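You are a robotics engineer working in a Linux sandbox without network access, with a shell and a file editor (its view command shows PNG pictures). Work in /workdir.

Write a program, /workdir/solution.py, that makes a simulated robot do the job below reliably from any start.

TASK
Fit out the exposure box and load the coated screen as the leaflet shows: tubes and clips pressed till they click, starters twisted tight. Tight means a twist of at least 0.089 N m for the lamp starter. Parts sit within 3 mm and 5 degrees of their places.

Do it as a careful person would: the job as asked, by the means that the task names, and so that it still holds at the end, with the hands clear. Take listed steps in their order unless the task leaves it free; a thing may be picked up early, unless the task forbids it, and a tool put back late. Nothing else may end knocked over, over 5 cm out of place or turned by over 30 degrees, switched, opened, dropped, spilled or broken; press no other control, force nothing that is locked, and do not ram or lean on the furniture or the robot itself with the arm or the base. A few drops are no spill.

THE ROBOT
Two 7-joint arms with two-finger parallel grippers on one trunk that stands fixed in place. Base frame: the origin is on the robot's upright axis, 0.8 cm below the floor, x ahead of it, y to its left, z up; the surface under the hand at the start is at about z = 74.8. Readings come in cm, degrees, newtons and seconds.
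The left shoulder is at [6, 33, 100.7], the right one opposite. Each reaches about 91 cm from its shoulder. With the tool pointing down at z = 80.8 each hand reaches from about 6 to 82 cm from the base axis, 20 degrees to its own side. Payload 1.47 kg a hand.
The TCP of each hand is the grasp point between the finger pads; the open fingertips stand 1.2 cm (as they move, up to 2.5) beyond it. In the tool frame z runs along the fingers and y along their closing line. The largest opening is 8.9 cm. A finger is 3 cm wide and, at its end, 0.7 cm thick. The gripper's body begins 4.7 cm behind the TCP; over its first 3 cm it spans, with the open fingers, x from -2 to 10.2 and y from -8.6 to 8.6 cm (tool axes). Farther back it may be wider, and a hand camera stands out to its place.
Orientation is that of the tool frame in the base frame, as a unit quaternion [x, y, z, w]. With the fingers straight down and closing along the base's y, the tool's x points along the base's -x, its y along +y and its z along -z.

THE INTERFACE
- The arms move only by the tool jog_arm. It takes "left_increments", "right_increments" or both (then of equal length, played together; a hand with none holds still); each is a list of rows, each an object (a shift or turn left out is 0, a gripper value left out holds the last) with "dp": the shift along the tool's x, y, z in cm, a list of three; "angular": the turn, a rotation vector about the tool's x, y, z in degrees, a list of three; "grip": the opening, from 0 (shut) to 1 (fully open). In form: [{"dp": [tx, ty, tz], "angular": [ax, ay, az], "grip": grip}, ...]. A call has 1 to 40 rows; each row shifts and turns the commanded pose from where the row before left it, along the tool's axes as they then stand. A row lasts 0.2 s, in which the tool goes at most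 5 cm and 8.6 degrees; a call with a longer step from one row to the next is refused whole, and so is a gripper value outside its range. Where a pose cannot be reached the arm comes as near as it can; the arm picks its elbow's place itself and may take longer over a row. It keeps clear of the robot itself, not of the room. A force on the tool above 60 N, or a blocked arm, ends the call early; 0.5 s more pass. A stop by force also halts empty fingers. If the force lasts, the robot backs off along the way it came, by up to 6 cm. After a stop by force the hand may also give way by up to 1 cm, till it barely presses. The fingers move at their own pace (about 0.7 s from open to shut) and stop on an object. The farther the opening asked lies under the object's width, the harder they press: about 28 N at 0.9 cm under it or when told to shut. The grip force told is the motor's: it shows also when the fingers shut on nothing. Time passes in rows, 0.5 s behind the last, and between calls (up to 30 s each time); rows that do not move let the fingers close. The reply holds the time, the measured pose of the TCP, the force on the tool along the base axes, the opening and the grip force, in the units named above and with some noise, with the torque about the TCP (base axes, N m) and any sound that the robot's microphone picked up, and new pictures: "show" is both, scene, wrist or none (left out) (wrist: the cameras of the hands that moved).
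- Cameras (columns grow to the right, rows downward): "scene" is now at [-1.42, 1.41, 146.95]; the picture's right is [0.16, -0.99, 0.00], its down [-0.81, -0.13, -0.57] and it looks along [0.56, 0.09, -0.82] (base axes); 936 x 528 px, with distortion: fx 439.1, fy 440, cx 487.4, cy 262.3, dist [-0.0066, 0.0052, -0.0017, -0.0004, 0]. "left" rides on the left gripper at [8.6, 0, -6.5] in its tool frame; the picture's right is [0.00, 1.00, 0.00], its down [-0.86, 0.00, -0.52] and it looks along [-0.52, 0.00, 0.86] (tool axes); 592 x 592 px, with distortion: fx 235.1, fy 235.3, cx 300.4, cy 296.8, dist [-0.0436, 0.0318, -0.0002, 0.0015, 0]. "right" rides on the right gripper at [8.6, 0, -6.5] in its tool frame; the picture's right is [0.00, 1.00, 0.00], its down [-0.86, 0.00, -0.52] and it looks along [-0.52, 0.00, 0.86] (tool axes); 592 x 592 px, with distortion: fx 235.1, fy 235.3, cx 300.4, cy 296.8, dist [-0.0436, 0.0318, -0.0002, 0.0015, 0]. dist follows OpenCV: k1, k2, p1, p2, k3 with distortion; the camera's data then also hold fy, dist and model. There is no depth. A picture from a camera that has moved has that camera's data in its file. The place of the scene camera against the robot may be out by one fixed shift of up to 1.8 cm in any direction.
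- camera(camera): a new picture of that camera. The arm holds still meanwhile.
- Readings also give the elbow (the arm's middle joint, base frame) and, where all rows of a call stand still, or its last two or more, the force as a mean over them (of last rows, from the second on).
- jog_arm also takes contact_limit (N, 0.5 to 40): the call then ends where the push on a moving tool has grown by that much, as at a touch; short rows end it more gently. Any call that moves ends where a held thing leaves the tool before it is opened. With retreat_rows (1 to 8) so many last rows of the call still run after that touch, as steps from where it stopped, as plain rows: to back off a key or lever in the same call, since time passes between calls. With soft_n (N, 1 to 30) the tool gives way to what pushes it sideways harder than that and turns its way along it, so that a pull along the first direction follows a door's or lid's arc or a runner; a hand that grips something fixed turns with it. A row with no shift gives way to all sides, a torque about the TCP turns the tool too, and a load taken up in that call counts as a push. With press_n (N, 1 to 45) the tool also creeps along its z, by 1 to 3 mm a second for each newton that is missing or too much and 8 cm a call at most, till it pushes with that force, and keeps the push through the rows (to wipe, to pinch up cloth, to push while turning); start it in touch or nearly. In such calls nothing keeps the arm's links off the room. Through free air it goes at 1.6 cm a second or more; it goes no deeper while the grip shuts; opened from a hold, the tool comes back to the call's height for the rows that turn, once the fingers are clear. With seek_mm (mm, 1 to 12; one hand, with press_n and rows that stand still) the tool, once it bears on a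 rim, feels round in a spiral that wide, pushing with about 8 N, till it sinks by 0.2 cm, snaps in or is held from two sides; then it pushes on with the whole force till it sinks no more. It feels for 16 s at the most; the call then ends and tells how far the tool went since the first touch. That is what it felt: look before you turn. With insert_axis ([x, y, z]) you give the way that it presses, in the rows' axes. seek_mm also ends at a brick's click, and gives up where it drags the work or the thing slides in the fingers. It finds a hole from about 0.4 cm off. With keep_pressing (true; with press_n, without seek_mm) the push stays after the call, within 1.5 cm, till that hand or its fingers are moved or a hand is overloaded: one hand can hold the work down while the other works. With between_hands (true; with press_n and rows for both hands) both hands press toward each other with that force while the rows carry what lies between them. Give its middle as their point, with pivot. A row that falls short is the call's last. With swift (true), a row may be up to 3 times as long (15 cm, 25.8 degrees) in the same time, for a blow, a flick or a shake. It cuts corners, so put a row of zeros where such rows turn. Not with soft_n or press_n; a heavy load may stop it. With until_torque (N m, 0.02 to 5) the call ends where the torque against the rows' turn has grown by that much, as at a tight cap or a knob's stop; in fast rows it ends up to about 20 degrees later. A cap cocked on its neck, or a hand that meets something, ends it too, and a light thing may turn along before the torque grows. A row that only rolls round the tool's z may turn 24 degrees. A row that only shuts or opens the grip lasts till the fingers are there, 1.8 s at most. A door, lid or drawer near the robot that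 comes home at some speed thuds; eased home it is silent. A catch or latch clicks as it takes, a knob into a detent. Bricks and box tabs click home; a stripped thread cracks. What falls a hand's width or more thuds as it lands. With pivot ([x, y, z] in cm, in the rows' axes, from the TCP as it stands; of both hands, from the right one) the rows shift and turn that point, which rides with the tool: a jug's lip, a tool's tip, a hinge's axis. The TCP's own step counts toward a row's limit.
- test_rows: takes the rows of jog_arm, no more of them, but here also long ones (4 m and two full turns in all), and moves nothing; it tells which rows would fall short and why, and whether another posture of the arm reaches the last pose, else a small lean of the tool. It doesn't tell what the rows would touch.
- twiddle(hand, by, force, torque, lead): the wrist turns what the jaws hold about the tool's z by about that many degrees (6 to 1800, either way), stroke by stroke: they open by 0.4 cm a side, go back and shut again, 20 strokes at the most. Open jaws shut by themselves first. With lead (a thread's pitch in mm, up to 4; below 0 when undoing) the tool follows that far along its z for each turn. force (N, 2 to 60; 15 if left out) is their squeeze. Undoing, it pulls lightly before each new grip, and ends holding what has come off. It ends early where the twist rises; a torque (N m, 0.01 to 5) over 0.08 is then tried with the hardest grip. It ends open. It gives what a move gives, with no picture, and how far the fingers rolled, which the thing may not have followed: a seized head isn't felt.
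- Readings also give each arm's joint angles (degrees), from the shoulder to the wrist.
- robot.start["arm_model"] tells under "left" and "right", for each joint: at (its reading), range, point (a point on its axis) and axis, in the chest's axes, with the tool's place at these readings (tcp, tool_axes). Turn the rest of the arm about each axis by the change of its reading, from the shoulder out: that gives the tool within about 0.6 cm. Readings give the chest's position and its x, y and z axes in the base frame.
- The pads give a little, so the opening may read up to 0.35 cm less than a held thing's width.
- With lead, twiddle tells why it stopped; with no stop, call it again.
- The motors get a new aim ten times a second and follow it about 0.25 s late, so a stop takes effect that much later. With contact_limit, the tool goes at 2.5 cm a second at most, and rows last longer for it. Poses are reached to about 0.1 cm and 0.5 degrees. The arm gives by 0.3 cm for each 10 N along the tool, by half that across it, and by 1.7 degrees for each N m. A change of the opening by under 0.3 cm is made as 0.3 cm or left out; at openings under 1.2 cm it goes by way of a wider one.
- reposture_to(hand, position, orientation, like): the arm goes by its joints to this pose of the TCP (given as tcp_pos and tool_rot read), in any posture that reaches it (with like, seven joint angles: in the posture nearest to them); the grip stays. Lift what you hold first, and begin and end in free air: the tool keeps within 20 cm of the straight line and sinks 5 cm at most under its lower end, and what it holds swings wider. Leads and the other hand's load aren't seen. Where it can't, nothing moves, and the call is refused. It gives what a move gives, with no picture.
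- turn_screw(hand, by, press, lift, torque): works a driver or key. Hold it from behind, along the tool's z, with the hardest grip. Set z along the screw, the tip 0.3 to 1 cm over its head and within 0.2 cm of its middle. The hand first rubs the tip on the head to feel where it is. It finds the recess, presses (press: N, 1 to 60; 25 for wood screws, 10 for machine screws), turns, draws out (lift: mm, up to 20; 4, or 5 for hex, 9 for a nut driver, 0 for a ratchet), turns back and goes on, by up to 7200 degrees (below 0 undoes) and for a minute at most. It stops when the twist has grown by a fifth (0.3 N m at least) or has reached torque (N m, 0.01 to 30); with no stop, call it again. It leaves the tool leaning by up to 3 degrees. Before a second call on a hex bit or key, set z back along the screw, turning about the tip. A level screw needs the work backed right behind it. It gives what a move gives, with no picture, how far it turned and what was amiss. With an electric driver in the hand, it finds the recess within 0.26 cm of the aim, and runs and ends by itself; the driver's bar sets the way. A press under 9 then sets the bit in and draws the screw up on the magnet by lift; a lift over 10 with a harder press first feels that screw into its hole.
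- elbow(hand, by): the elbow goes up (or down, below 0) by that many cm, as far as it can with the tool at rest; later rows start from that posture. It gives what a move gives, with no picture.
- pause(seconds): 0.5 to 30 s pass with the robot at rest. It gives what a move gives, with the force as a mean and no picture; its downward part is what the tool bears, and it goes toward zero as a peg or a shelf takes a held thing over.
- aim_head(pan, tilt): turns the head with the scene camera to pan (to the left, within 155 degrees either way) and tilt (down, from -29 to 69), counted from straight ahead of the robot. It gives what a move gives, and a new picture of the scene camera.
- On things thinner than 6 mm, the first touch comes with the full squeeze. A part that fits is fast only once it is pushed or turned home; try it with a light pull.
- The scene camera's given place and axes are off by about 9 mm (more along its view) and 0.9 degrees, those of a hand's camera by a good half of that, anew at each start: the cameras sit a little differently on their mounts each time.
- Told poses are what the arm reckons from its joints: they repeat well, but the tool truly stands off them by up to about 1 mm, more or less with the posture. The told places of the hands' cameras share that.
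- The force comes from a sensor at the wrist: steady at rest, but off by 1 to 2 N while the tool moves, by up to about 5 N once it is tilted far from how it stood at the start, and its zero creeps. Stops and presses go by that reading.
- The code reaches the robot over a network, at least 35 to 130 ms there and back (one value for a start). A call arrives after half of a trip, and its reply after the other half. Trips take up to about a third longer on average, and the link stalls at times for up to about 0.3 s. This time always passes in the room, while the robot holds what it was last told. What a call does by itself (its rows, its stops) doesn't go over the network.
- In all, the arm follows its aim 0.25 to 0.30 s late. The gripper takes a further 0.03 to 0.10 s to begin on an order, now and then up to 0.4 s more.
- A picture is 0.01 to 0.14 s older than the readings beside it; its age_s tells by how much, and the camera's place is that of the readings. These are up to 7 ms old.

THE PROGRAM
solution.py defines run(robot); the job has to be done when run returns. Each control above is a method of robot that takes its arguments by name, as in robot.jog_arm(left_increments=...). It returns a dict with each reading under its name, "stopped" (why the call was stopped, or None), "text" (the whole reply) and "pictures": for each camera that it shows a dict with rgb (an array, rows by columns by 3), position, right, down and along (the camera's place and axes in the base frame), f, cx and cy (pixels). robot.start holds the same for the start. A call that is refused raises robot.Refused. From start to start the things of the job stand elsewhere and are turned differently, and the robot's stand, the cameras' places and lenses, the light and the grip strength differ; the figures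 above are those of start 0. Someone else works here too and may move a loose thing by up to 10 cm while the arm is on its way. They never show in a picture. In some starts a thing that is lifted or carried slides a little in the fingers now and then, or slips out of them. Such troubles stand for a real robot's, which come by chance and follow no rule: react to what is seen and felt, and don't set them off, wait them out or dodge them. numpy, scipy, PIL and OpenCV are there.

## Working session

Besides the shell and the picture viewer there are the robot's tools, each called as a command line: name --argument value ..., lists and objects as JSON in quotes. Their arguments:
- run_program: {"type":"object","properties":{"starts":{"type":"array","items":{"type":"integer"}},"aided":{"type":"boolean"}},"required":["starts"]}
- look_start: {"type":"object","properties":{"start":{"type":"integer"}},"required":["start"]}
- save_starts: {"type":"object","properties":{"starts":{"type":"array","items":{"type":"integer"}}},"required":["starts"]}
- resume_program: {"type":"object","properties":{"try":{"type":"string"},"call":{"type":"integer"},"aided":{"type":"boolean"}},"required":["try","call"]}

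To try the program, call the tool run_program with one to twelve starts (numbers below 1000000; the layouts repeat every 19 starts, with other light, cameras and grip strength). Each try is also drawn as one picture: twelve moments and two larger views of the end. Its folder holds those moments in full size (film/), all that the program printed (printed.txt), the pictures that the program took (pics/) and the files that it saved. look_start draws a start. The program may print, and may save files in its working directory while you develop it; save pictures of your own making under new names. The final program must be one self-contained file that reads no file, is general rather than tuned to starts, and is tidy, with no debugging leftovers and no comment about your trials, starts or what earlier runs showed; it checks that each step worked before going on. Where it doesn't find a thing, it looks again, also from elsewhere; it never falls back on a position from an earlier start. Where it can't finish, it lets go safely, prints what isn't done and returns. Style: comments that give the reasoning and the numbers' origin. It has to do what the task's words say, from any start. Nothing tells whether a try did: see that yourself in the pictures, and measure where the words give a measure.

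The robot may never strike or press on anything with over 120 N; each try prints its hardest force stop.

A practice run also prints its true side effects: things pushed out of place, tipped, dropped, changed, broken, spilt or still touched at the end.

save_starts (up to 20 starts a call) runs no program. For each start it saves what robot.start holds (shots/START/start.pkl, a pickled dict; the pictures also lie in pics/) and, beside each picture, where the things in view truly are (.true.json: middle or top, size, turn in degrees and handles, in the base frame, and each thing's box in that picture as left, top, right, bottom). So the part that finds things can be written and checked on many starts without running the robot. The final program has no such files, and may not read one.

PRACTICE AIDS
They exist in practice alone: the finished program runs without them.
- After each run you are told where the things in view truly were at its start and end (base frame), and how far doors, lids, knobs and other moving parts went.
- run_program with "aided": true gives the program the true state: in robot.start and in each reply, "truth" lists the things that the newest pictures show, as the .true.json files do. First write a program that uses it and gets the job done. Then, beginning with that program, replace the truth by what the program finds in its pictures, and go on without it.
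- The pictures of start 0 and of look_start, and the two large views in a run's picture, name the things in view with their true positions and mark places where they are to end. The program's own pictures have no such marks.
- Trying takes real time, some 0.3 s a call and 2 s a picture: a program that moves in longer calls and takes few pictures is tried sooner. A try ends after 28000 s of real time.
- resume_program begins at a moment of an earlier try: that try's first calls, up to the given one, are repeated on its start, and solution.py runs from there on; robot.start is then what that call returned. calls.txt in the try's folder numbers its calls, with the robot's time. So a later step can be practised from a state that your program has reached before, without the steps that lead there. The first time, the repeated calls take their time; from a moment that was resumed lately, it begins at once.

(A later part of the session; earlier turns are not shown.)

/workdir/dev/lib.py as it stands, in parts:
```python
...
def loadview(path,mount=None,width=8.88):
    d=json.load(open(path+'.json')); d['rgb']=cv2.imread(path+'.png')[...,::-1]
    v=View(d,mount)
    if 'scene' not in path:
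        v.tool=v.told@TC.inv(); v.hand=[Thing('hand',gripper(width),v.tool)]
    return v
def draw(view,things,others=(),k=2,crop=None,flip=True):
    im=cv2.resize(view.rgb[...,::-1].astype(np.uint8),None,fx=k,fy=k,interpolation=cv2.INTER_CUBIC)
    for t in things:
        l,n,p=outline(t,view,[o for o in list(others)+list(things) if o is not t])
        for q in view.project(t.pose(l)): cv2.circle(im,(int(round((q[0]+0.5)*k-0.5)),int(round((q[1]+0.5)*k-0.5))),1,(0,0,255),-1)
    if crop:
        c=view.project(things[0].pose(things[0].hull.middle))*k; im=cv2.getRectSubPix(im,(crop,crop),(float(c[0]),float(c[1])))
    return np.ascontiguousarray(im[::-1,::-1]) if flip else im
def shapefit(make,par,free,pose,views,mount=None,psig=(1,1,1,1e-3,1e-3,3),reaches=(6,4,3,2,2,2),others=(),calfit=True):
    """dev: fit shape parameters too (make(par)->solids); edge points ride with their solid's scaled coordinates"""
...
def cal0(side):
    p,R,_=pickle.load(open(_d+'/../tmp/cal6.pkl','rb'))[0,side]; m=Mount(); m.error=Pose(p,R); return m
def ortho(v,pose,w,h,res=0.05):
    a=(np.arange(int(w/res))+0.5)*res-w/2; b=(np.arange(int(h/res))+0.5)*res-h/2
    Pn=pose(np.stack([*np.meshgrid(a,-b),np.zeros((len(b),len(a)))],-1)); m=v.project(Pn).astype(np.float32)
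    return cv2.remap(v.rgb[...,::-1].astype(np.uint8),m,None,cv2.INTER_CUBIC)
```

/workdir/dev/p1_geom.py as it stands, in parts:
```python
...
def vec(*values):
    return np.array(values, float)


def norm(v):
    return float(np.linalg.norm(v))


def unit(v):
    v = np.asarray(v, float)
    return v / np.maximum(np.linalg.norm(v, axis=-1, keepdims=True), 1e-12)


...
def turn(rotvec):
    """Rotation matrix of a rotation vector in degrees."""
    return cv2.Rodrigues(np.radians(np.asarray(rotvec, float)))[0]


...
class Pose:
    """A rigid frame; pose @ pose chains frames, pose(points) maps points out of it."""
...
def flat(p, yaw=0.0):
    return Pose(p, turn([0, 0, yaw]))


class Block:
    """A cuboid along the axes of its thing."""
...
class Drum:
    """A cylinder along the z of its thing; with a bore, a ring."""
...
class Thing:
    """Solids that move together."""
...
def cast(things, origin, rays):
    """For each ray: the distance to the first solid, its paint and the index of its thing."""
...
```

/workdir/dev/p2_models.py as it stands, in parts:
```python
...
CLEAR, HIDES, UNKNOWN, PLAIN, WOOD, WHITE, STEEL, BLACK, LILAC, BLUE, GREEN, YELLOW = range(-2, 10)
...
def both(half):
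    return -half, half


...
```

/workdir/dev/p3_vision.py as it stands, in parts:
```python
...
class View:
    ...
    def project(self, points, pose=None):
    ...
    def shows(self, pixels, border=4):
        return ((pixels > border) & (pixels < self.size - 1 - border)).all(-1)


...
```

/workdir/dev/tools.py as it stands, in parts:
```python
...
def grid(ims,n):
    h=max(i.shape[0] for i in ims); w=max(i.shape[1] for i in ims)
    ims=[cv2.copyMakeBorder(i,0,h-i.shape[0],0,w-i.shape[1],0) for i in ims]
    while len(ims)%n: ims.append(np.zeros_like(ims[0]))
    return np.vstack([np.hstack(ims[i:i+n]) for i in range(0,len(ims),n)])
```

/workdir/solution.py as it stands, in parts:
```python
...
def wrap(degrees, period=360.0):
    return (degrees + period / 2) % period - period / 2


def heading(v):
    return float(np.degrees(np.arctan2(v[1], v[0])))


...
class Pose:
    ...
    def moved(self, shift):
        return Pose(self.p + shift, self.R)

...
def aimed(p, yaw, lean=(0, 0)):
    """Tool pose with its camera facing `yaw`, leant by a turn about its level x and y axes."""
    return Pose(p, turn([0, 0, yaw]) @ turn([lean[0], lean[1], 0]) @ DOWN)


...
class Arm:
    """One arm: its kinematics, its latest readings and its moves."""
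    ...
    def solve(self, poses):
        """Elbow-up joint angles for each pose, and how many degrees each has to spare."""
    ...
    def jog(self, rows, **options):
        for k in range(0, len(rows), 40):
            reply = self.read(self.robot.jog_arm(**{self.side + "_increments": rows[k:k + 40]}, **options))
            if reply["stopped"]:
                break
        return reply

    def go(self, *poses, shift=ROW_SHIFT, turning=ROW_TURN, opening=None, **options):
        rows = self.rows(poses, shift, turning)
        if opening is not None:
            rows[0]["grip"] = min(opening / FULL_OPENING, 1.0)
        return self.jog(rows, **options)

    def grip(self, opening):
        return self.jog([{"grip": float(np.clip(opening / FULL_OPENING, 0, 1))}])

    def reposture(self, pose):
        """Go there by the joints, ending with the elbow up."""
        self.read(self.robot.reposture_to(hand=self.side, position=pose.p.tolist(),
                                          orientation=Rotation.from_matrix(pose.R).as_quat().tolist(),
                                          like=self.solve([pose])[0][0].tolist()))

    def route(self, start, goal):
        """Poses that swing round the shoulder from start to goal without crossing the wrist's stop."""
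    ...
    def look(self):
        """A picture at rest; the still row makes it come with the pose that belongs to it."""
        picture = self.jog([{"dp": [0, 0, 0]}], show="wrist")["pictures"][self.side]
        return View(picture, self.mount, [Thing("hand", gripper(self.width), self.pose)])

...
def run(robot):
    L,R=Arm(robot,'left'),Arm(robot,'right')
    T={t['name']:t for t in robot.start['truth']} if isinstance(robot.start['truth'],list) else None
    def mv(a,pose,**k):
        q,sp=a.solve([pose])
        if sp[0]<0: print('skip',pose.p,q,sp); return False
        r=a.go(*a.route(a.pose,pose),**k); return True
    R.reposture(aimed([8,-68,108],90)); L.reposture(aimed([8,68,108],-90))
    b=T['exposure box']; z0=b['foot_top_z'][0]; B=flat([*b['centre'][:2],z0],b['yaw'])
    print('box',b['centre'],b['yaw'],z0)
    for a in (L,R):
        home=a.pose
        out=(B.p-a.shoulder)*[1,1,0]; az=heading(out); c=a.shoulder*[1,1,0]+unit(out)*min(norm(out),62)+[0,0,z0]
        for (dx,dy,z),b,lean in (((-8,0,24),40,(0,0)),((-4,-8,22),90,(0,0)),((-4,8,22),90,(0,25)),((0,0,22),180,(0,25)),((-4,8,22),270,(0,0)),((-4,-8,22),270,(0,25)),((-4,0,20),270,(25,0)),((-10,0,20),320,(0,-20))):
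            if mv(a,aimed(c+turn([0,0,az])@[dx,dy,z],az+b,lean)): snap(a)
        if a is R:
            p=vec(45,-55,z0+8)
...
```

View /workdir/tmp/a.png

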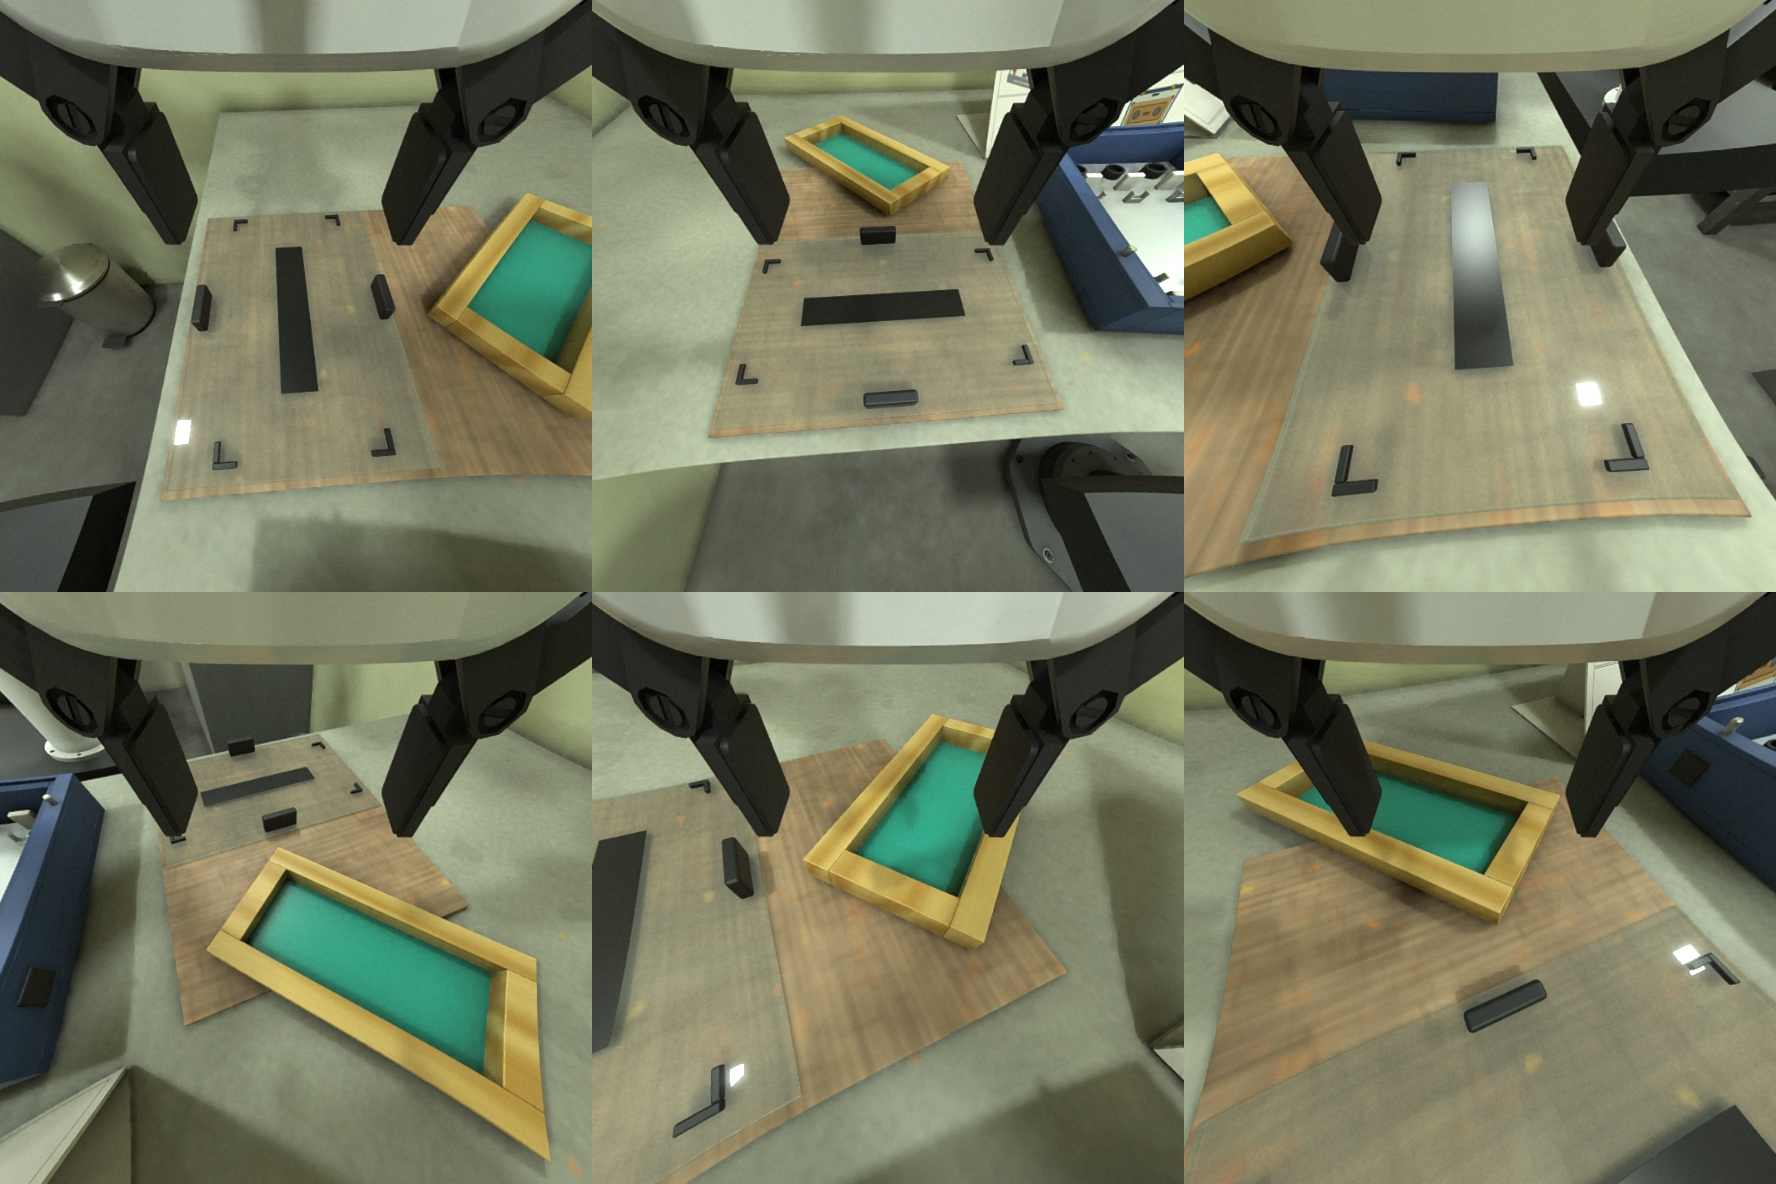

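```bash
cd /workdir && cat >> dev/lib.py <<'E'
def gridded(v,pose,w,h,res):
    im=ortho(v,pose,w,h,res)
    for x in range(-int(w/2),int(w/2)+1):
        for y in range(-int(h/2),int(h/2)+1):
            cv2.circle(im,(int((x+w/2)/res),int((h/2-y)/res)),2 if x%5==0 and y%5==0 else 0,(0,0,255),-1)
    return im
E
rm tmp/a.png; python3 - <<'E'
import sys; sys.path.insert(0,'dev')
from lib import *
D='runs/004_start0/pics/'
m=cal0('left'); r=cal0('right')
a=[gridded(loadview(D+'041_left',m),flat([35.3,63,75.8],-90),36,26,0.05),gridded(loadview(D+'056_left',m),flat([67.6,64.8,77.6],40),36,26,0.05)]
b=[gridded(loadview(D+f'{i}_right',r),flat([65.3,-19.4,78.6],102),28.8,14,0.04) for i in (118,120,122,125)]
cv2.imwrite('tmp/a.png',np.vstack([grid(a,2),grid(b,2)]))
E
```

```text
(no output)
```

View /workdir/tmp/a.png

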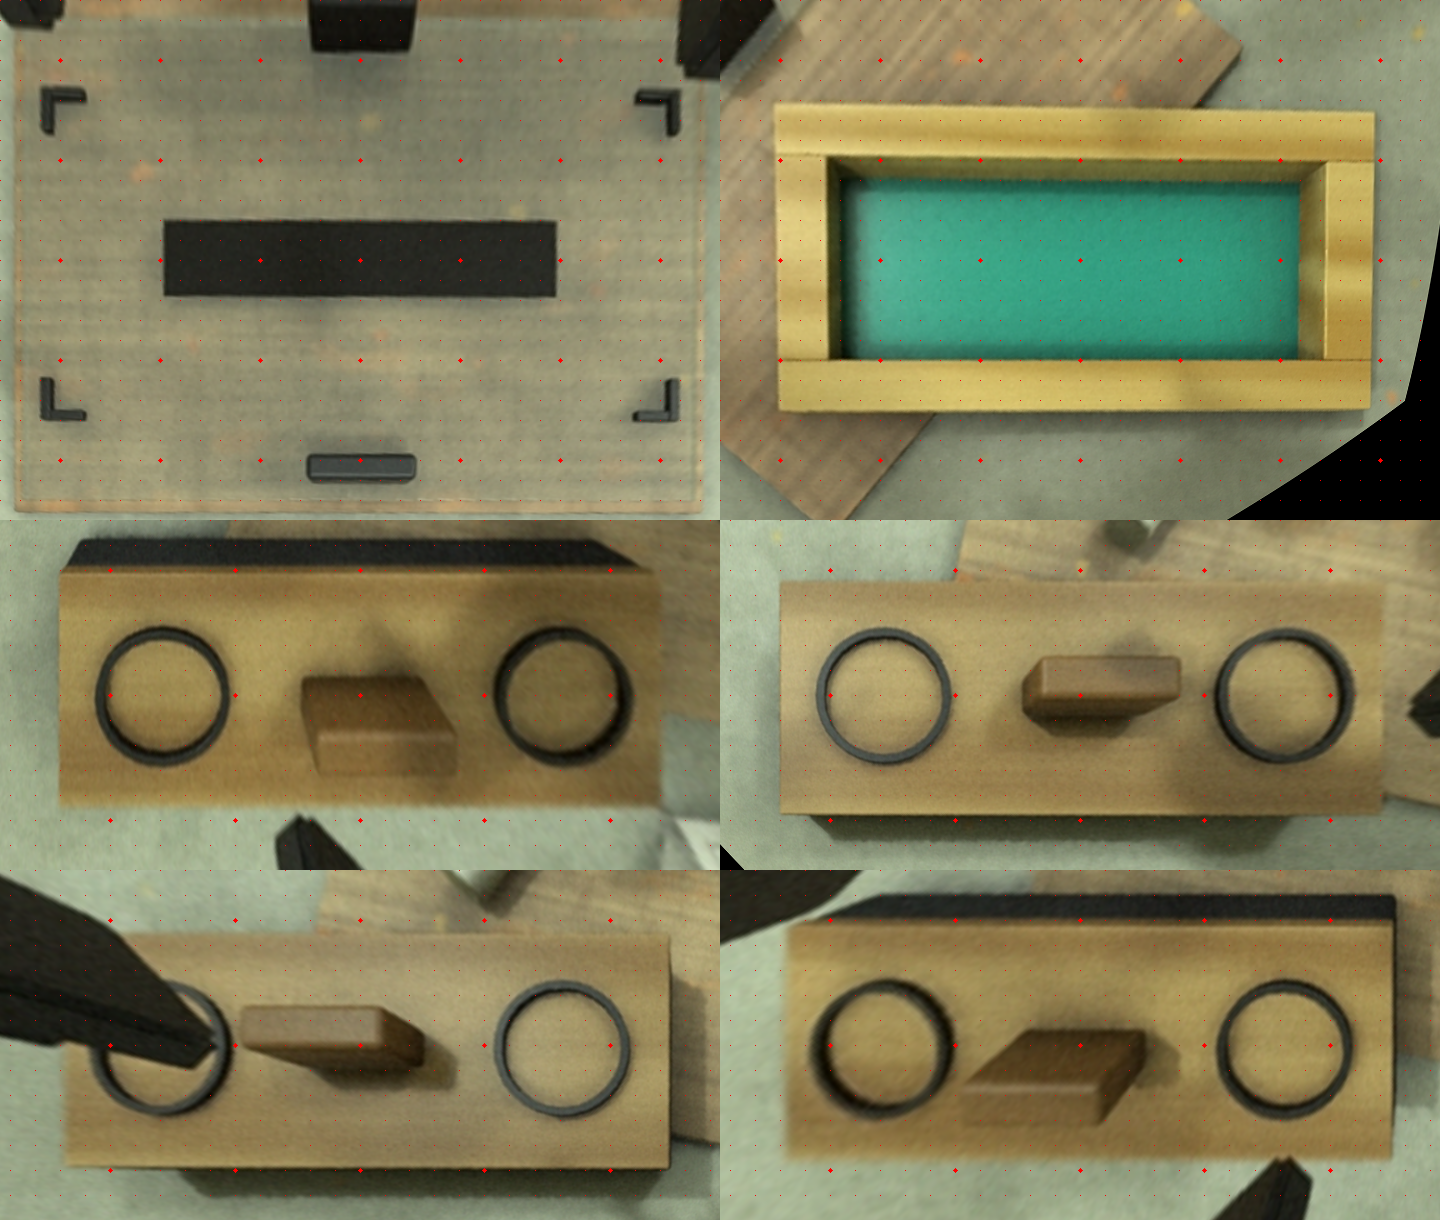

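```bash
cd /workdir && cat > /tmp/sf.py <<'E'
import sys; sys.path.insert(0,'dev')
from lib import *
D='runs/004_start0/pics/'
m=cal0('left'); r=cal0('right')
ims=[]
VL=[loadview(D+f'{i:03d}_left',m) for i in (33,36,38,41,44,46,49,51)]
def pane(q):
    s=[Block(CLEAR,both(16.8),both(12),(0,q['t'])),Block(BLACK,both(q['sl']),both(q['sw']),(q['sz']-0.01,q['sz']))]
    for k in (-1,1):
        s.append(Block(BLACK,both(q['tl']),k*vec(q['ty']-q['tw'],q['ty']+q['tw']),(q['t'],q['th'])))
        for j in (-1,1):
            s.append(Block(BLACK,j*vec(q['xi'],q['xo']),k*vec(q['ye'],q['yo']),(q['t'],q['mh'])))
            s.append(Block(BLACK,j*vec(q['xe'],q['xi']),k*vec(q['yi'],q['yo']),(q['t'],q['mh'])))
    return s
Q=dict(t=0.4,sl=9.8,sw=1.9,sz=0.42,tl=2.5,ty=10.8,tw=0.6,th=3.1,xi=15.2,xo=15.7,ye=6.2,yo=8.2,xe=13.7,yi=7.7,mh=0.9)
q,p=shapefit(pane,Q,list(Q),flat([35.3,63,75.45],-90),VL,None,psig=(1,1,1e-3,1e-3,1e-3,3),reaches=(8,6,4,3,2,2))
ims+=[draw(VL[i],[Thing('p',pane(q),p)],k=2,crop=700) for i in (3,6)]
VS=[loadview(D+f'{i:03d}_left',m) for i in (54,56,59,61,64,66,69,71)]
def screen(q):
    s=[Block(GREEN,both(q['il']),both(q['iw']),(0,q['mz']))]
    for k in (-1,1): s+=[Block(WOOD,both(q['L']),k*vec(q['iw'],q['W']),(0,q['H'])),Block(WOOD,k*vec(q['il'],q['L']),both(q['iw']),(0,q['H']))]
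    return s
Q=dict(L=15,W=7.5,H=2.2,il=12.5,iw=5,mz=0.1)
q,p=shapefit(screen,Q,['L','W','il','iw','mz'],flat([67.6,64.8,75.4],40),VS,None,psig=(1,1,1,3,3,3),reaches=(8,6,4,3,2,2))
ims+=[draw(VS[i],[Thing('p',screen(q),p)],k=2,crop=700) for i in (1,)]
VP=[loadview(D+f'{i:03d}_right',r) for i in (118,120,122,125,99,101,103,106)]
def pad(q):
    s=[Block(BLACK,both(q['L']),both(q['W']),(0,q['f'])),Block(WOOD,both(q['L2']),both(q['W2']),(q['f'],q['H'])),Block(WOOD,both(q['hl']),both(q['hw']),(q['H'],5.6))]
    for k in (-1,1): s.append(Drum(BLACK,q['ro'],(q['H'],q['rh']),(k*q['rx'],0),q['ri']))
    return s
Q=dict(L=12.25,W=4.75,L2=12.25,W2=4.75,f=2.5,H=3.0,hl=2.5,hw=0.8,ro=2.7,ri=2.35,rh=3.4,rx=8)
q,p=shapefit(pad,Q,[k for k in Q if k[0]!='h'],flat([65.3,-19.4,75.4],102),VP,None,psig=(1,1,1e-3,1e-3,1e-3,3),reaches=(8,6,4,3,2,2))
ims+=[draw(VP[i],[Thing('p',pad(q),p)],k=2,crop=700) for i in (0,2,3)]
cv2.imwrite('tmp/a.png',grid(ims,3))
E
time python3 /tmp/sf.py
```

```text
n 2318 med|res| 0.24 pose [35.31 63.01 75.45] yaw -90.11 [-0. -0.  1.]
{'t': 0.66, 'sl': 9.77, 'sw': 1.9, 'sz': 0.58, 'tl': 2.43, 'ty': 10.59, 'tw': 0.51, 'th': 3.11, 'xi': 15.11, 'xo': 15.66, 'ye': 6.0, 'yo': 8.18, 'xe': 13.51, 'yi': 7.58, 'mh': 0.67}
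n 1893 med|res| 0.23 pose [67.46 64.8  75.53] yaw 40.31 [ 0.04 -0.    1.  ]
{'L': 14.89, 'W': 7.45, 'il': 12.48, 'iw': 5.05, 'mz': 0.09}
n 2933 med|res| 0.52 pose [ 65.37 -19.22  75.4 ] yaw 101.79 [0. 0. 1.]
{'L': 12.22, 'W': 4.64, 'L2': 12.25, 'W2': 4.77, 'f': 2.86, 'H': 2.98, 'ro': 2.74, 'ri': 2.28, 'rh': 3.21, 'rx': 8.01}
real	0m7.862s
user	0m13.366s
sys	0m0.388s
```

View /workdir/tmp/a.png

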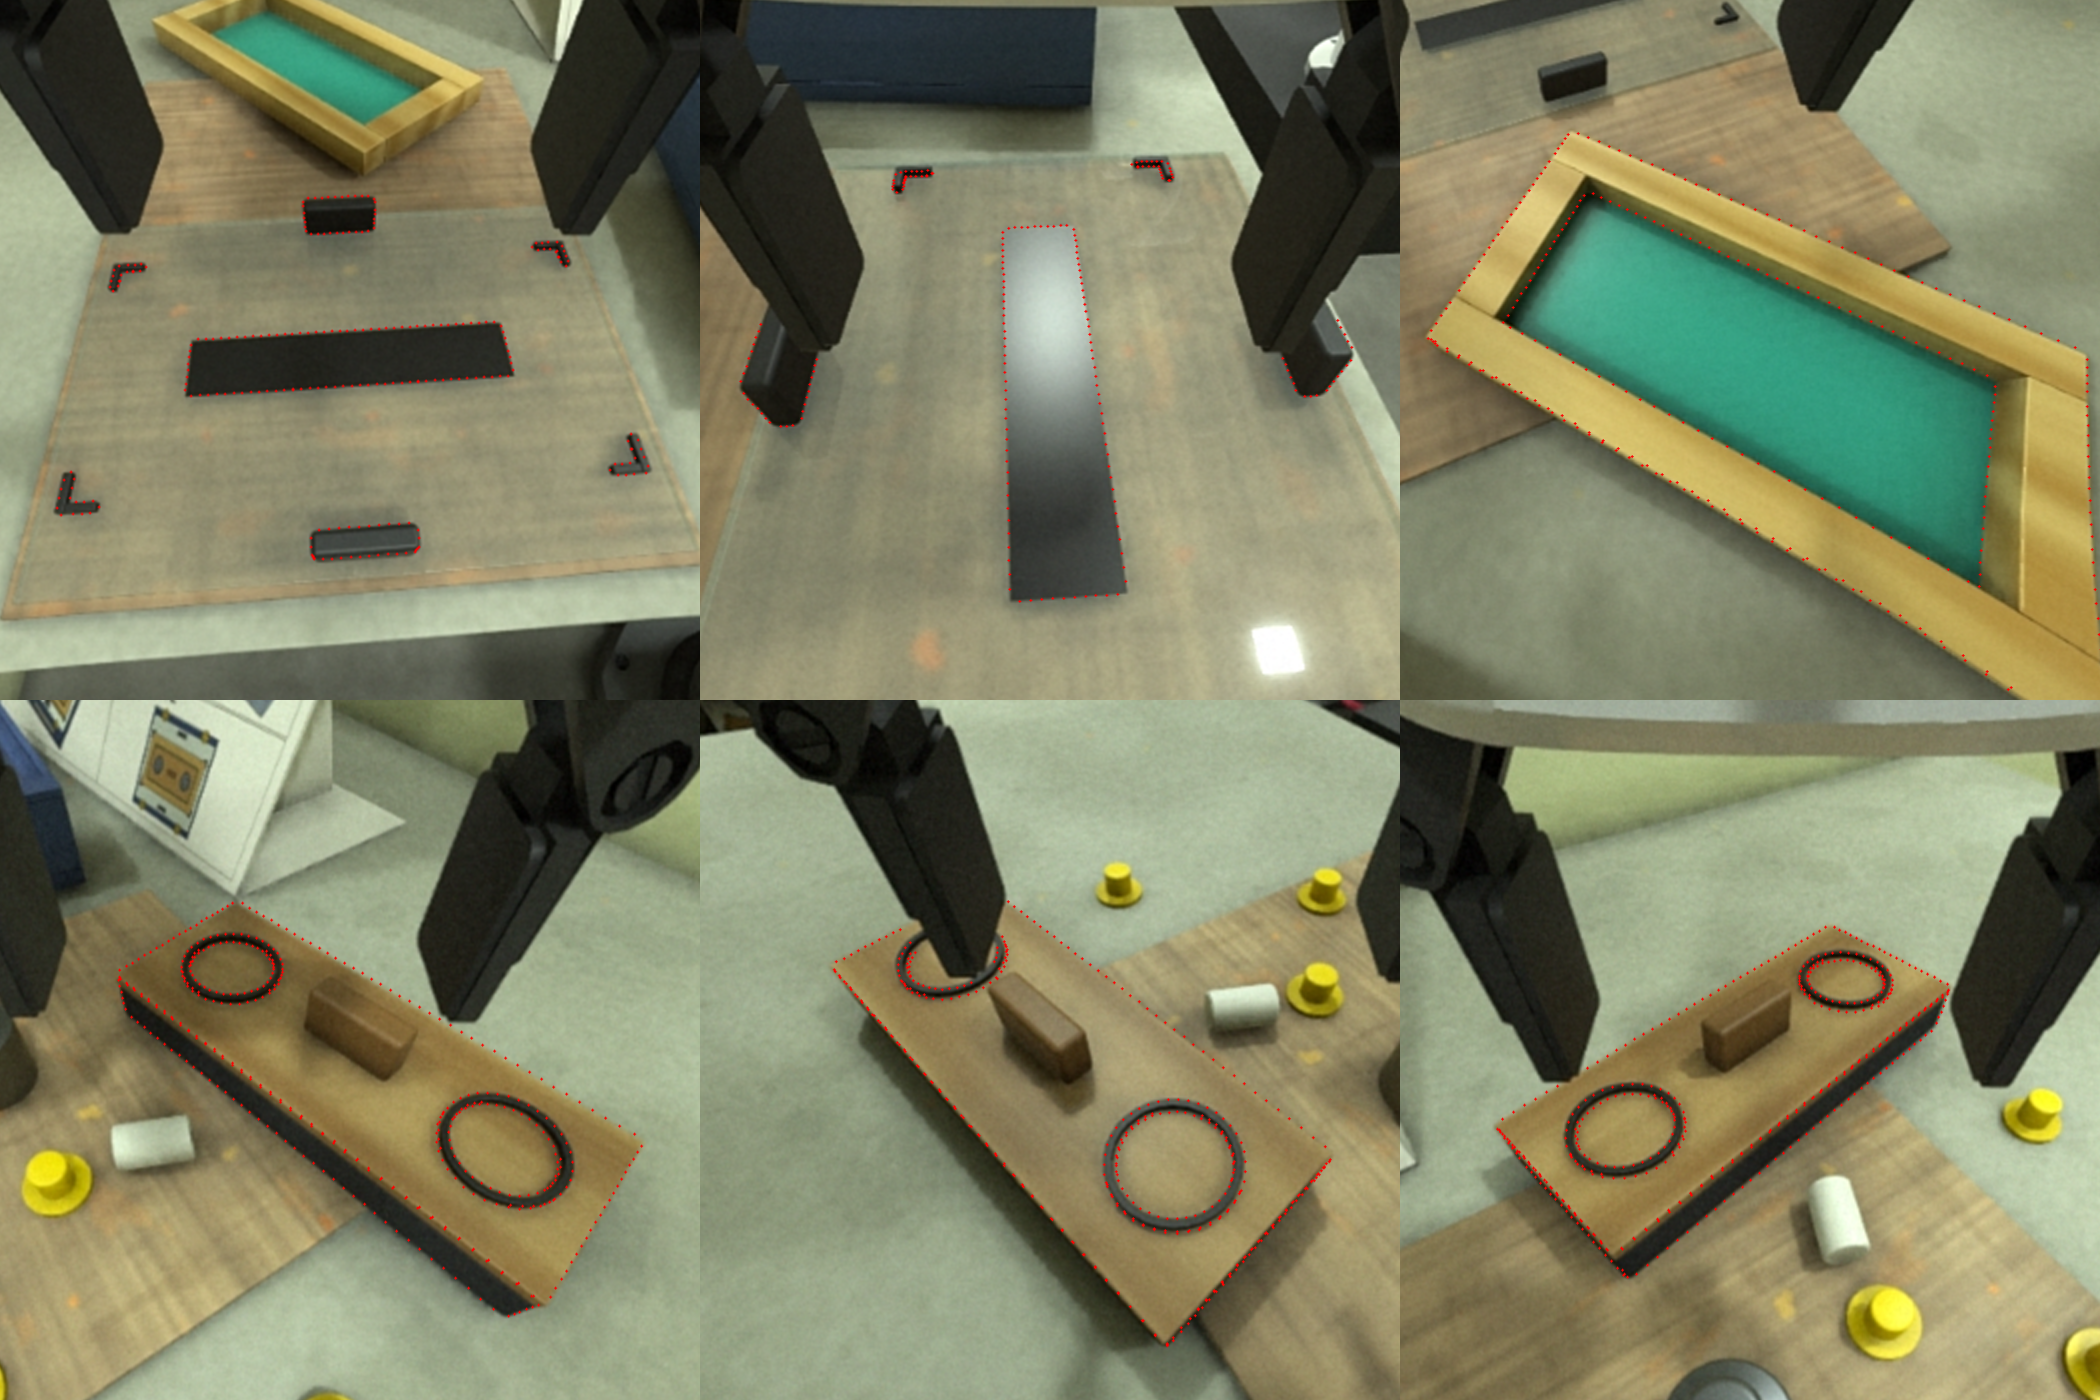

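```bash
cd /workdir && cat > /tmp/sf2.py <<'E'
import sys; sys.path.insert(0,'dev')
from lib import *
D='runs/004_start0/pics/'
r=cal0('right')
ims=[]
V=[loadview(D+f'{i:03d}_right',r) for i in (99,101,103,106,108,111,113,115,118,120,122,125)]
def near(p,n=8):
    ok=[v for v in V if v.shows(v.project(vec(*p)),30) and cast(v.hand,v.pose.p,unit(vec(*p)-v.pose.p)[None])[0][0]>50]
    return sorted(ok,key=lambda v:norm(v.pose.p-p))[:n]
def weight(q): return [Drum(STEEL,q['r'],(0,q['h'])),Drum(STEEL,q['r2'],(q['h'],q['H']))]
def clip(q): return [Drum(YELLOW,q['r'],(0,q['h'])),Drum(YELLOW,q['r2'],(q['h'],q['H']))]
def starter(q): return [Drum(WHITE,q['r'],both(q['h']))]
def tube(q): return [Drum(LILAC,q['r'],both(q['h']))]+[Drum(WHITE,q['r2'],k*vec(q['h'],q['H'])) for k in (-1,1)]
def lying(p,yaw): return Pose(p,turn([0,0,yaw])@turn([0,90,0]))
for mk,Q,pose,ps,cr in ((weight,dict(r=2.2,h=4.5,r2=0.9,H=6.3),flat([50.3,-8.8,75.4]),(1,1,1e-3,1e-3,1e-3,1e-3),4),(clip,dict(r=1.6,h=0.3,r2=0.9,H=1.9),flat([42.7,-15.6,75.4]),(1,1,1e-3,1e-3,1e-3,1e-3),6),
    (starter,dict(r=1.05,h=1.8),lying([55.2,-17.5,76.5],155),(1,1,1,1e-3,1e-3,3),6),(tube,dict(r=0.8,h=9.6,r2=0.8,H=10.6),lying([38.1,-11.2,76.7],-90),(1,1,1,1e-3,1e-3,3),2)):
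    W=near(pose.p)
    q,p=shapefit(mk,Q,list(Q),pose,W,None,psig=ps,reaches=(6,4,3,2,2))
    ims+=[draw(W[i],[Thing('p',mk(q),p)],k=cr,crop=400) for i in (0,1,2,4)]
cv2.imwrite('tmp/a.png',grid(ims,4))
E
time python3 /tmp/sf2.py
```

```text
n 467 med|res| 0.38 pose [50.3  -8.79 75.4 ] yaw 0.00 [ 0. -0.  1.]
{'r': 2.17, 'h': 3.72, 'r2': 1.2, 'H': 6.13}
n 307 med|res| 0.35 pose [ 42.64 -15.62  75.4 ] yaw 0.00 [ 0. -0.  1.]
{'r': 1.57, 'h': 0.32, 'r2': 0.84, 'H': 1.85}
n 313 med|res| 0.35 pose [ 55.26 -17.5   76.47] yaw 157.90 [-0.92  0.4   0.  ]
{'r': 1.06, 'h': 1.75}
n 1042 med|res| 0.38 pose [ 38.03 -11.3   76.71] yaw 90.24 [-0. -1. -0.]
{'r': 0.76, 'h': 9.58, 'r2': 0.21, 'H': 10.6}
real	0m3.372s
user	0m4.471s
sys	0m0.230s
```

View /workdir/tmp/a.png

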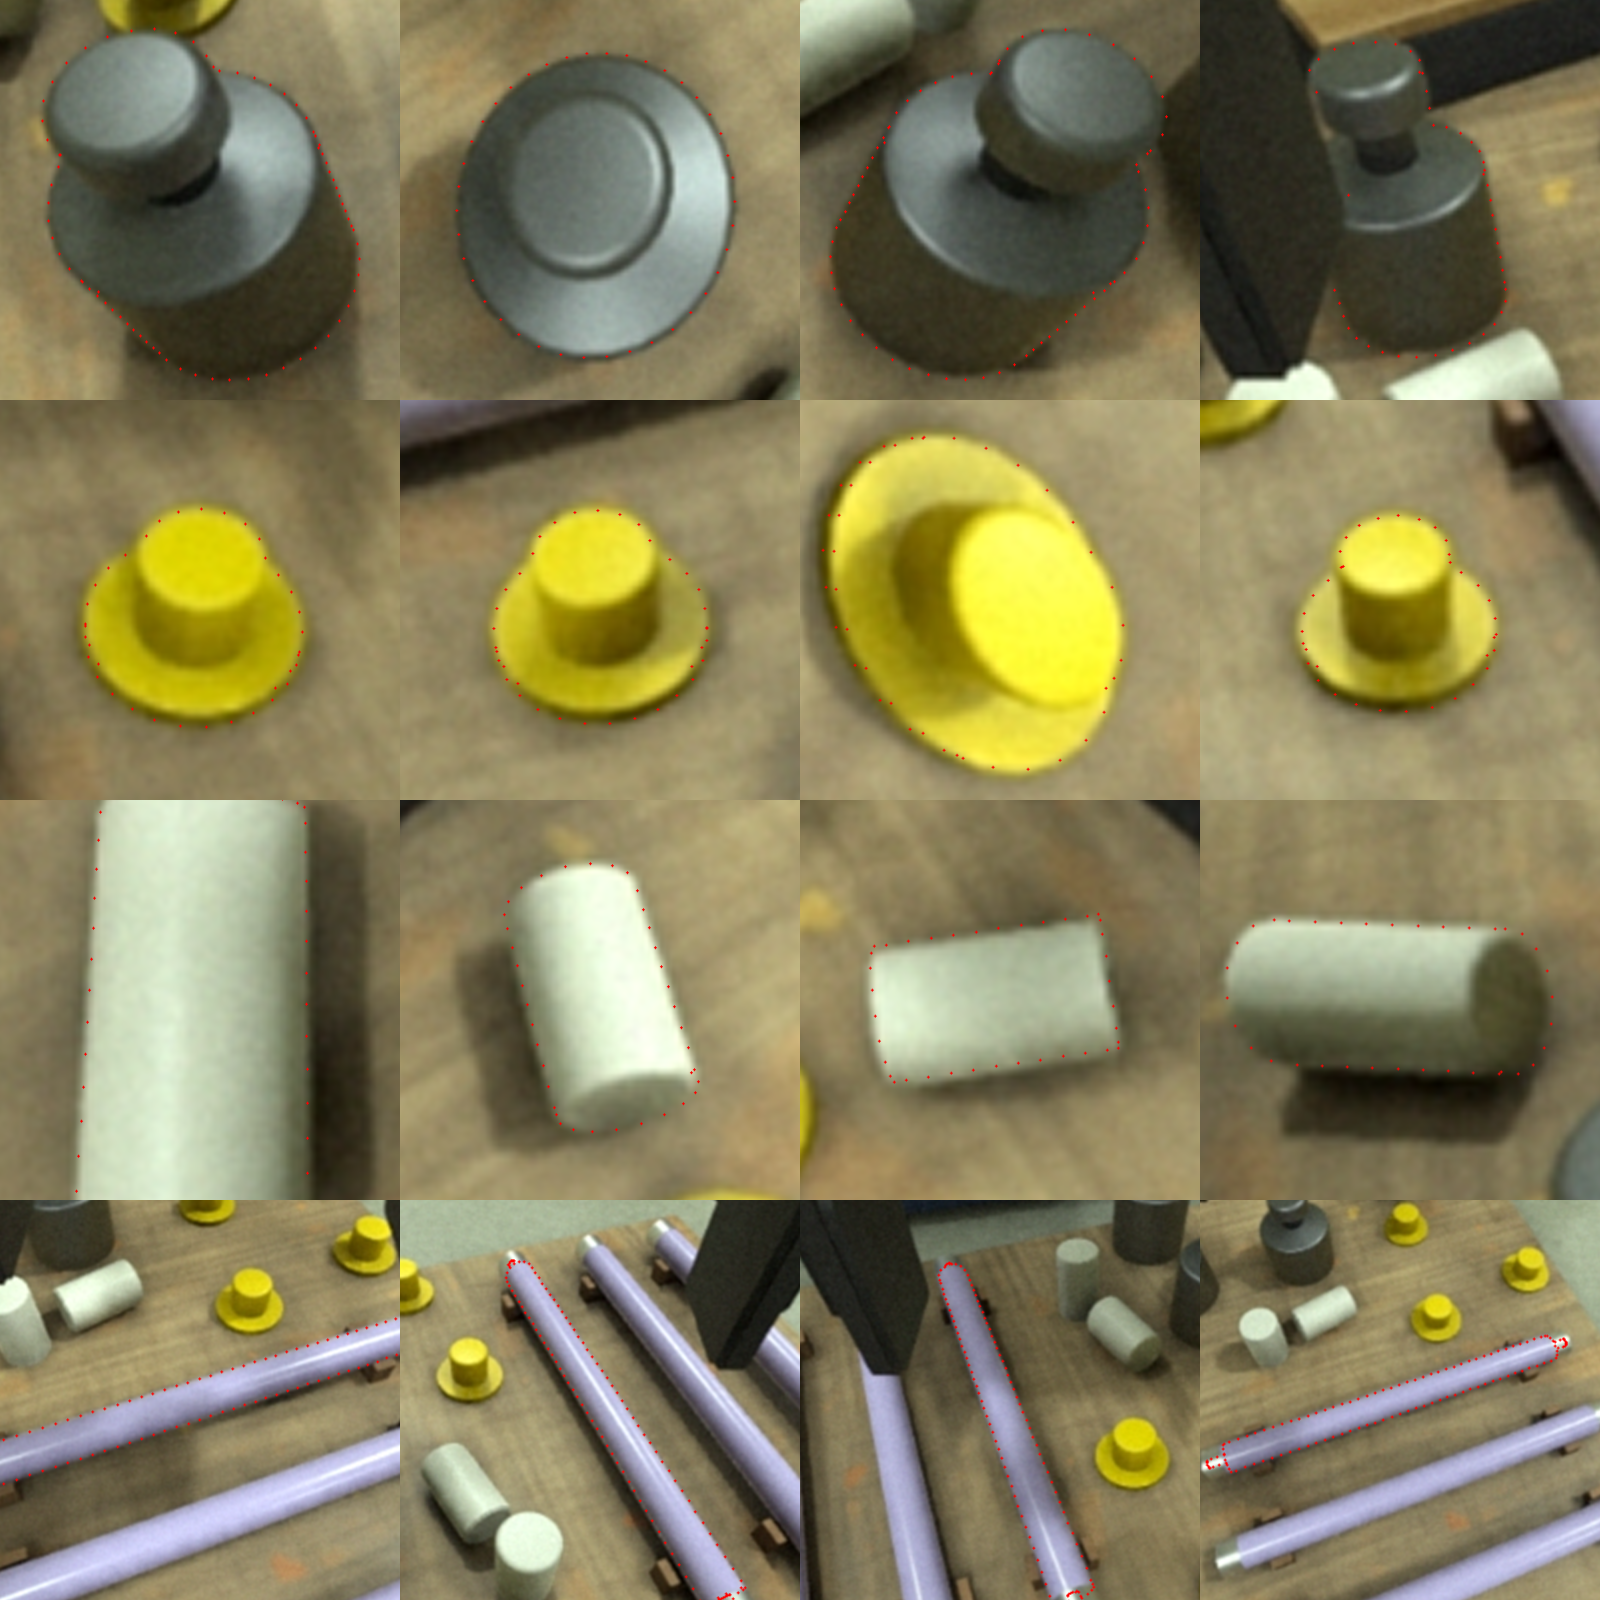

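```bash
cd /workdir
cat > dev/x_base.py <<'E'

np.set_printoptions(linewidth=200,precision=2,suppress=True)
def extra(r):
    skip=('time_s','left_','right_','chest','head pan','left joints','right joints')
    return ' | '.join(l for l in r['text'].split('\n') if not l.startswith(skip) and not l.startswith('truth'))[:420]
def say(tag,a,r=None):
    print(tag,a.side[0],a.pose.p,'w',a.width,'F',a.force,'M',a.moment,extra(r) if r else '')
def travel(a,pose,z,**k):
    up=lambda p:Pose([p.p[0],p.p[1],max(z,p.p[2])],p.R)
    q,sp=a.solve([pose,up(pose)])
    if sp.min()<0: print('tight',pose.p,q,sp)
    return a.go(up(a.pose),*a.route(up(a.pose),up(pose)),pose,**k)
def pick_yaw(a,p,yaw,period=180,want=180):
    az=heading(vec(*p)-a.shoulder)
    return min((yaw+k*period for k in range(int(360/period))),key=lambda y:abs(wrap(y-az-want)))
def down(p,dz): return p.moved([0,0,-dz])
E
cat > dev/x1.py <<'E'
def run(robot):
    L,R=Arm(robot,'left'),Arm(robot,'right')
    T=robot.start['truth']; get=lambda n:[t for t in T if t['name']==n]
    b=get('exposure box')[0]; z0=b['foot_top_z'][0]; B=flat([*b['centre'][:2],z0],b['yaw'])
    R.reposture(aimed([8,-68,108],90))
    a=L; H=z0+18
    a.reposture(aimed([35,5,105],heading(vec(35,5,0)-a.shoulder)+180))
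    for t,y in zip(get('lamp tube'),(0,6.2,-6.2)):
        c=vec(*t['centre']); g=aimed(c+[0,0,1.5],pick_yaw(a,c,t['yaw']))
        travel(a,down(g,-3),H,opening=3.6); a.go(g,shift=1); say('at',a)
        r=a.grip(0); say('grip',a,r); print(r['left_grip_force'])
        c=B([-3,y,2.9]); g=aimed(c+[0,0,1.5],pick_yaw(a,c,B.yaw))
        travel(a,down(g,-3),H); a.look(); say('hover',a)
        r=a.go(down(g,0.1),shift=0.2,contact_limit=3); say('touch',a,r); print(g.p)
        if y==0:
            for k in range(8):
                r=a.go(down(g,-0.6+0.15*k)); say('step',a,r)
        else:
            r=a.jog([{'dp':[0,0,0]}]*15,press_n=20 if y>0 else 35); say('press',a,r)
        a.look()
        r=a.grip(3.6); say('open',a,r)
        a.go(down(g,-8)); a.look()
    s=[t for t in get('lamp starter') if t['tilt']<10][0]
    c=vec(*s['centre']); g=aimed(c+[0,0,2.4],pick_yaw(a,c,-90+0))
    g=aimed(g.p,pick_yaw(a,c,90))
    travel(a,down(g,-4),H,opening=3.4); a.go(g,shift=1); r=a.grip(0); say('grip',a,r)
    c=B([12.2,0,1.6+1.8]); g=aimed(c+[0,0,2.4],pick_yaw(a,c,B.yaw))
    travel(a,down(g,-3),H); a.look()
    r=a.go(down(g,0.1),shift=0.2,contact_limit=3); say('touch',a,r); print(g.p); a.look()
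E
cat > dev/b.sh <<'E'
#!/bin/bash
cd /workdir; cat dev/p[0-9]*_*.py dev/x_base.py $1 > solution.py; python3 -m py_compile solution.py && wc -l solution.py
E
chmod +x dev/b.sh; dev/b.sh dev/x1.py
```

```text
615 solution.py
```

run_program --starts '[0]' --aided true

```text
start 0: the program ran to its end; ended at 95 s after 49 calls; force stops 0; side effects: ex starter1 is still touched; picture: runs/007_start0/film.png
truly, at the start (base frame, cm): exposure box middle [46.5, 22.0, 78.7], turned -6.0 degrees; acrylic pane middle [35.3, 63.0, 77.0], turned -90.0 degrees; coated screen middle [67.6, 64.8, 76.5], turned 40.0 degrees; pressure pad middle [65.3, -19.4, 78.2], turned 102.0 degrees; steel weight middle [50.3, -0.9, 78.6], turned 90.0 degrees; steel weight middle [50.3, -8.9, 78.6], turned 90.0 degrees; lamp tube middle [28.7, -11.3, 76.7], turned -90.0 degrees; lamp tube middle [33.4, -11.3, 76.7], turned -90.0 degrees; lamp tube middle [38.1, -11.3, 76.7], turned -90.0 degrees; lamp starter middle [55.2, -17.6, 76.5], turned 155.0 degrees; lamp starter middle [44.1, -5.3, 77.2], turned 90.0 degrees; lamp starter middle [45.1, -9.1, 76.5], turned -77.0 degrees; pane clip middle [42.7, -15.7, 76.4], turned 90.0 degrees; pane clip middle [44.0, -22.9, 76.4], turned 90.0 degrees; pane clip middle [50.6, -16.6, 76.4], turned 90.0 degrees; pane clip middle [54.7, -31.6, 75.8], turned -8.0 degrees
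truly, at the end (base frame, cm): exposure box middle [46.4, 22.0, 78.7], turned -6.0 degrees; acrylic pane middle [35.3, 63.0, 77.0], turned -90.0 degrees; coated screen middle [67.6, 64.8, 76.5], turned 40.0 degrees; pressure pad middle [65.3, -19.4, 78.2], turned 102.0 degrees; steel weight middle [50.3, -0.9, 78.6], turned 90.0 degrees; steel weight middle [50.3, -8.9, 78.6], turned 90.0 degrees; lamp tube middle [43.5, 22.3, 77.9], turned -6.0 degrees; lamp tube middle [44.1, 28.5, 77.9], turned -6.0 degrees; lamp tube middle [43.0, 16.1, 77.9], turned -6.0 degrees; lamp starter middle [55.3, -17.4, 76.5], turned 67.0 degrees; lamp starter middle [58.6, 20.7, 78.7], turned 174.0 degrees; lamp starter middle [45.3, -9.0, 76.5], turned 11.0 degrees; pane clip middle [42.6, -15.7, 76.4], turned 90.0 degrees; pane clip middle [44.0, -22.9, 76.4], turned 90.0 degrees; pane clip middle [50.5, -16.6, 76.4], turned 90.0 degrees; pane clip middle [54.7, -31.6, 75.8], turned -8.0 degrees
pped in row 16 (left hand): the force on the tool changed by as much as was asked; the commanded pose now lies on the row's line, as far along as the tool got
[43.52 22.31 79.2 ]
step l [43.51 22.38 79.41] w 1.56 F [ 3.4  3.9 -8.3] M [-0.17 -0.15 -0.09] 
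step l [43.51 22.37 79.41] w 1.56 F [  5.2   4.9 -12.8] M [-0.05 -0.18 -0.15] 
step l [43.46 22.32 79.4 ] w 1.56 F [  5.6   4.2 -14.3] M [ 0.08  0.04 -0.11] 
step l [43.46 22.32 79.4 ] w 1.56 F [  4.6   4.3 -13.9] M [ 0.03  0.01 -0.09] 
step l [43.47 22.32 79.4 ] w 1.56 F [ 2.3  4.8 -9. ] M [ 0.17 -0.08 -0.11] 
step l [43.47 22.32 79.4 ] w 1.56 F [-3.9  6.   1.7] M [ 0.17 -0.02 -0.11] 
step l [43.47 22.32 79.4 ] w 1.56 F [-9.6  7.9 13.8] M [ 0.17  0.05 -0.09] 
step l [43.53 22.31 79.33] w 1.56 F [-16.2  10.4  27.1] M [0.2  0.29 0.1 ] 
open l [43.52 22.31 79.33] w 3.63 F [ 0.2 -0.1 -0.3] M [0.01 0.04 0.  ] 
at l [ 33.37 -11.25  78.18] w 3.63 F [0.1 0.3 0. ] M [-0.04  0.01  0.  ] 
grip l [ 33.4  -11.28  78.28] w 1.56 F [0.8 0.4 2.1] M [ 0.14  0.01 -0.03] 
28.0
hover l [44.02 28.56 82.12] w 1.56 F [ 0.   0.  -0.3] M [0.01 0.   0.  ] 
touch l [44.09 28.49 79.46] w 1.56 F [-3.6 -0.4  2.5] M [-0.01 -0.02  0.  ] heard: snap | stopped in row 16 (left hand): the force on the tool changed by as much as was asked; the commanded pose now lies on the row's line, as far along as the tool got
[44.16 28.48 79.2 ]
press l [44.09 28.48 79.45] w 1.56 F [-11.2   0.9  20.7] M [ 0.07  0.16 -0.01] 
open l [44.08 28.49 79.45] w 3.63 F [-0.2 -0.1 -0.3] M [ 0.02 -0.02  0.  ] 
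at l [ 38.08 -11.27  78.19] w 3.63 F [0.4 0.  0. ] M [-0.01  0.06  0.  ] 
grip l [ 38.09 -11.23  78.17] w 1.56 F [0.6 0.  0.3] M [ 0.06 -0.03 -0.07] 
27.8
hover l [42.85 16.16 82.09] w 1.56 F [ 0.  -0.2 -0.3] M [0.03 0.01 0.  ] 
touch l [42.91 16.14 79.32] w 1.56 F [-0.2  0.3  0.5] M [-0.03 -0.07  0.01] stopped in row 15 (left hand): the force on the tool changed by as much as was asked; the commanded pose now lies on the row's line, as far along as the tool got
[42.87 16.15 79.2 ]
press l [43.09 16.07 78.89] w 1.56 F [-10.2   5.7  33.9] M [ 0.33  0.54 -0.09] 
open l [43.16 16.09 78.9 ] w 3.63 F [-0.1  0.3  0. ] M [-0.05 -0.01  0.  ] 
grip l [44.07 -5.23 79.61] w 2.13 F [0.  0.4 0.1] M [-0.05  0.01  0.  ] 
touch l [58.62 20.74 81.1 ] w 2.13 F [ 0.7  0.5 -0.1] M [-0.1  -0.04  0.  ] stopped in row 15 (left hand): the force on the tool changed by as much as was asked; the commanded pose now lies on the row's line, as far along as the tool got
[58.63 20.72 80.6 ]
```

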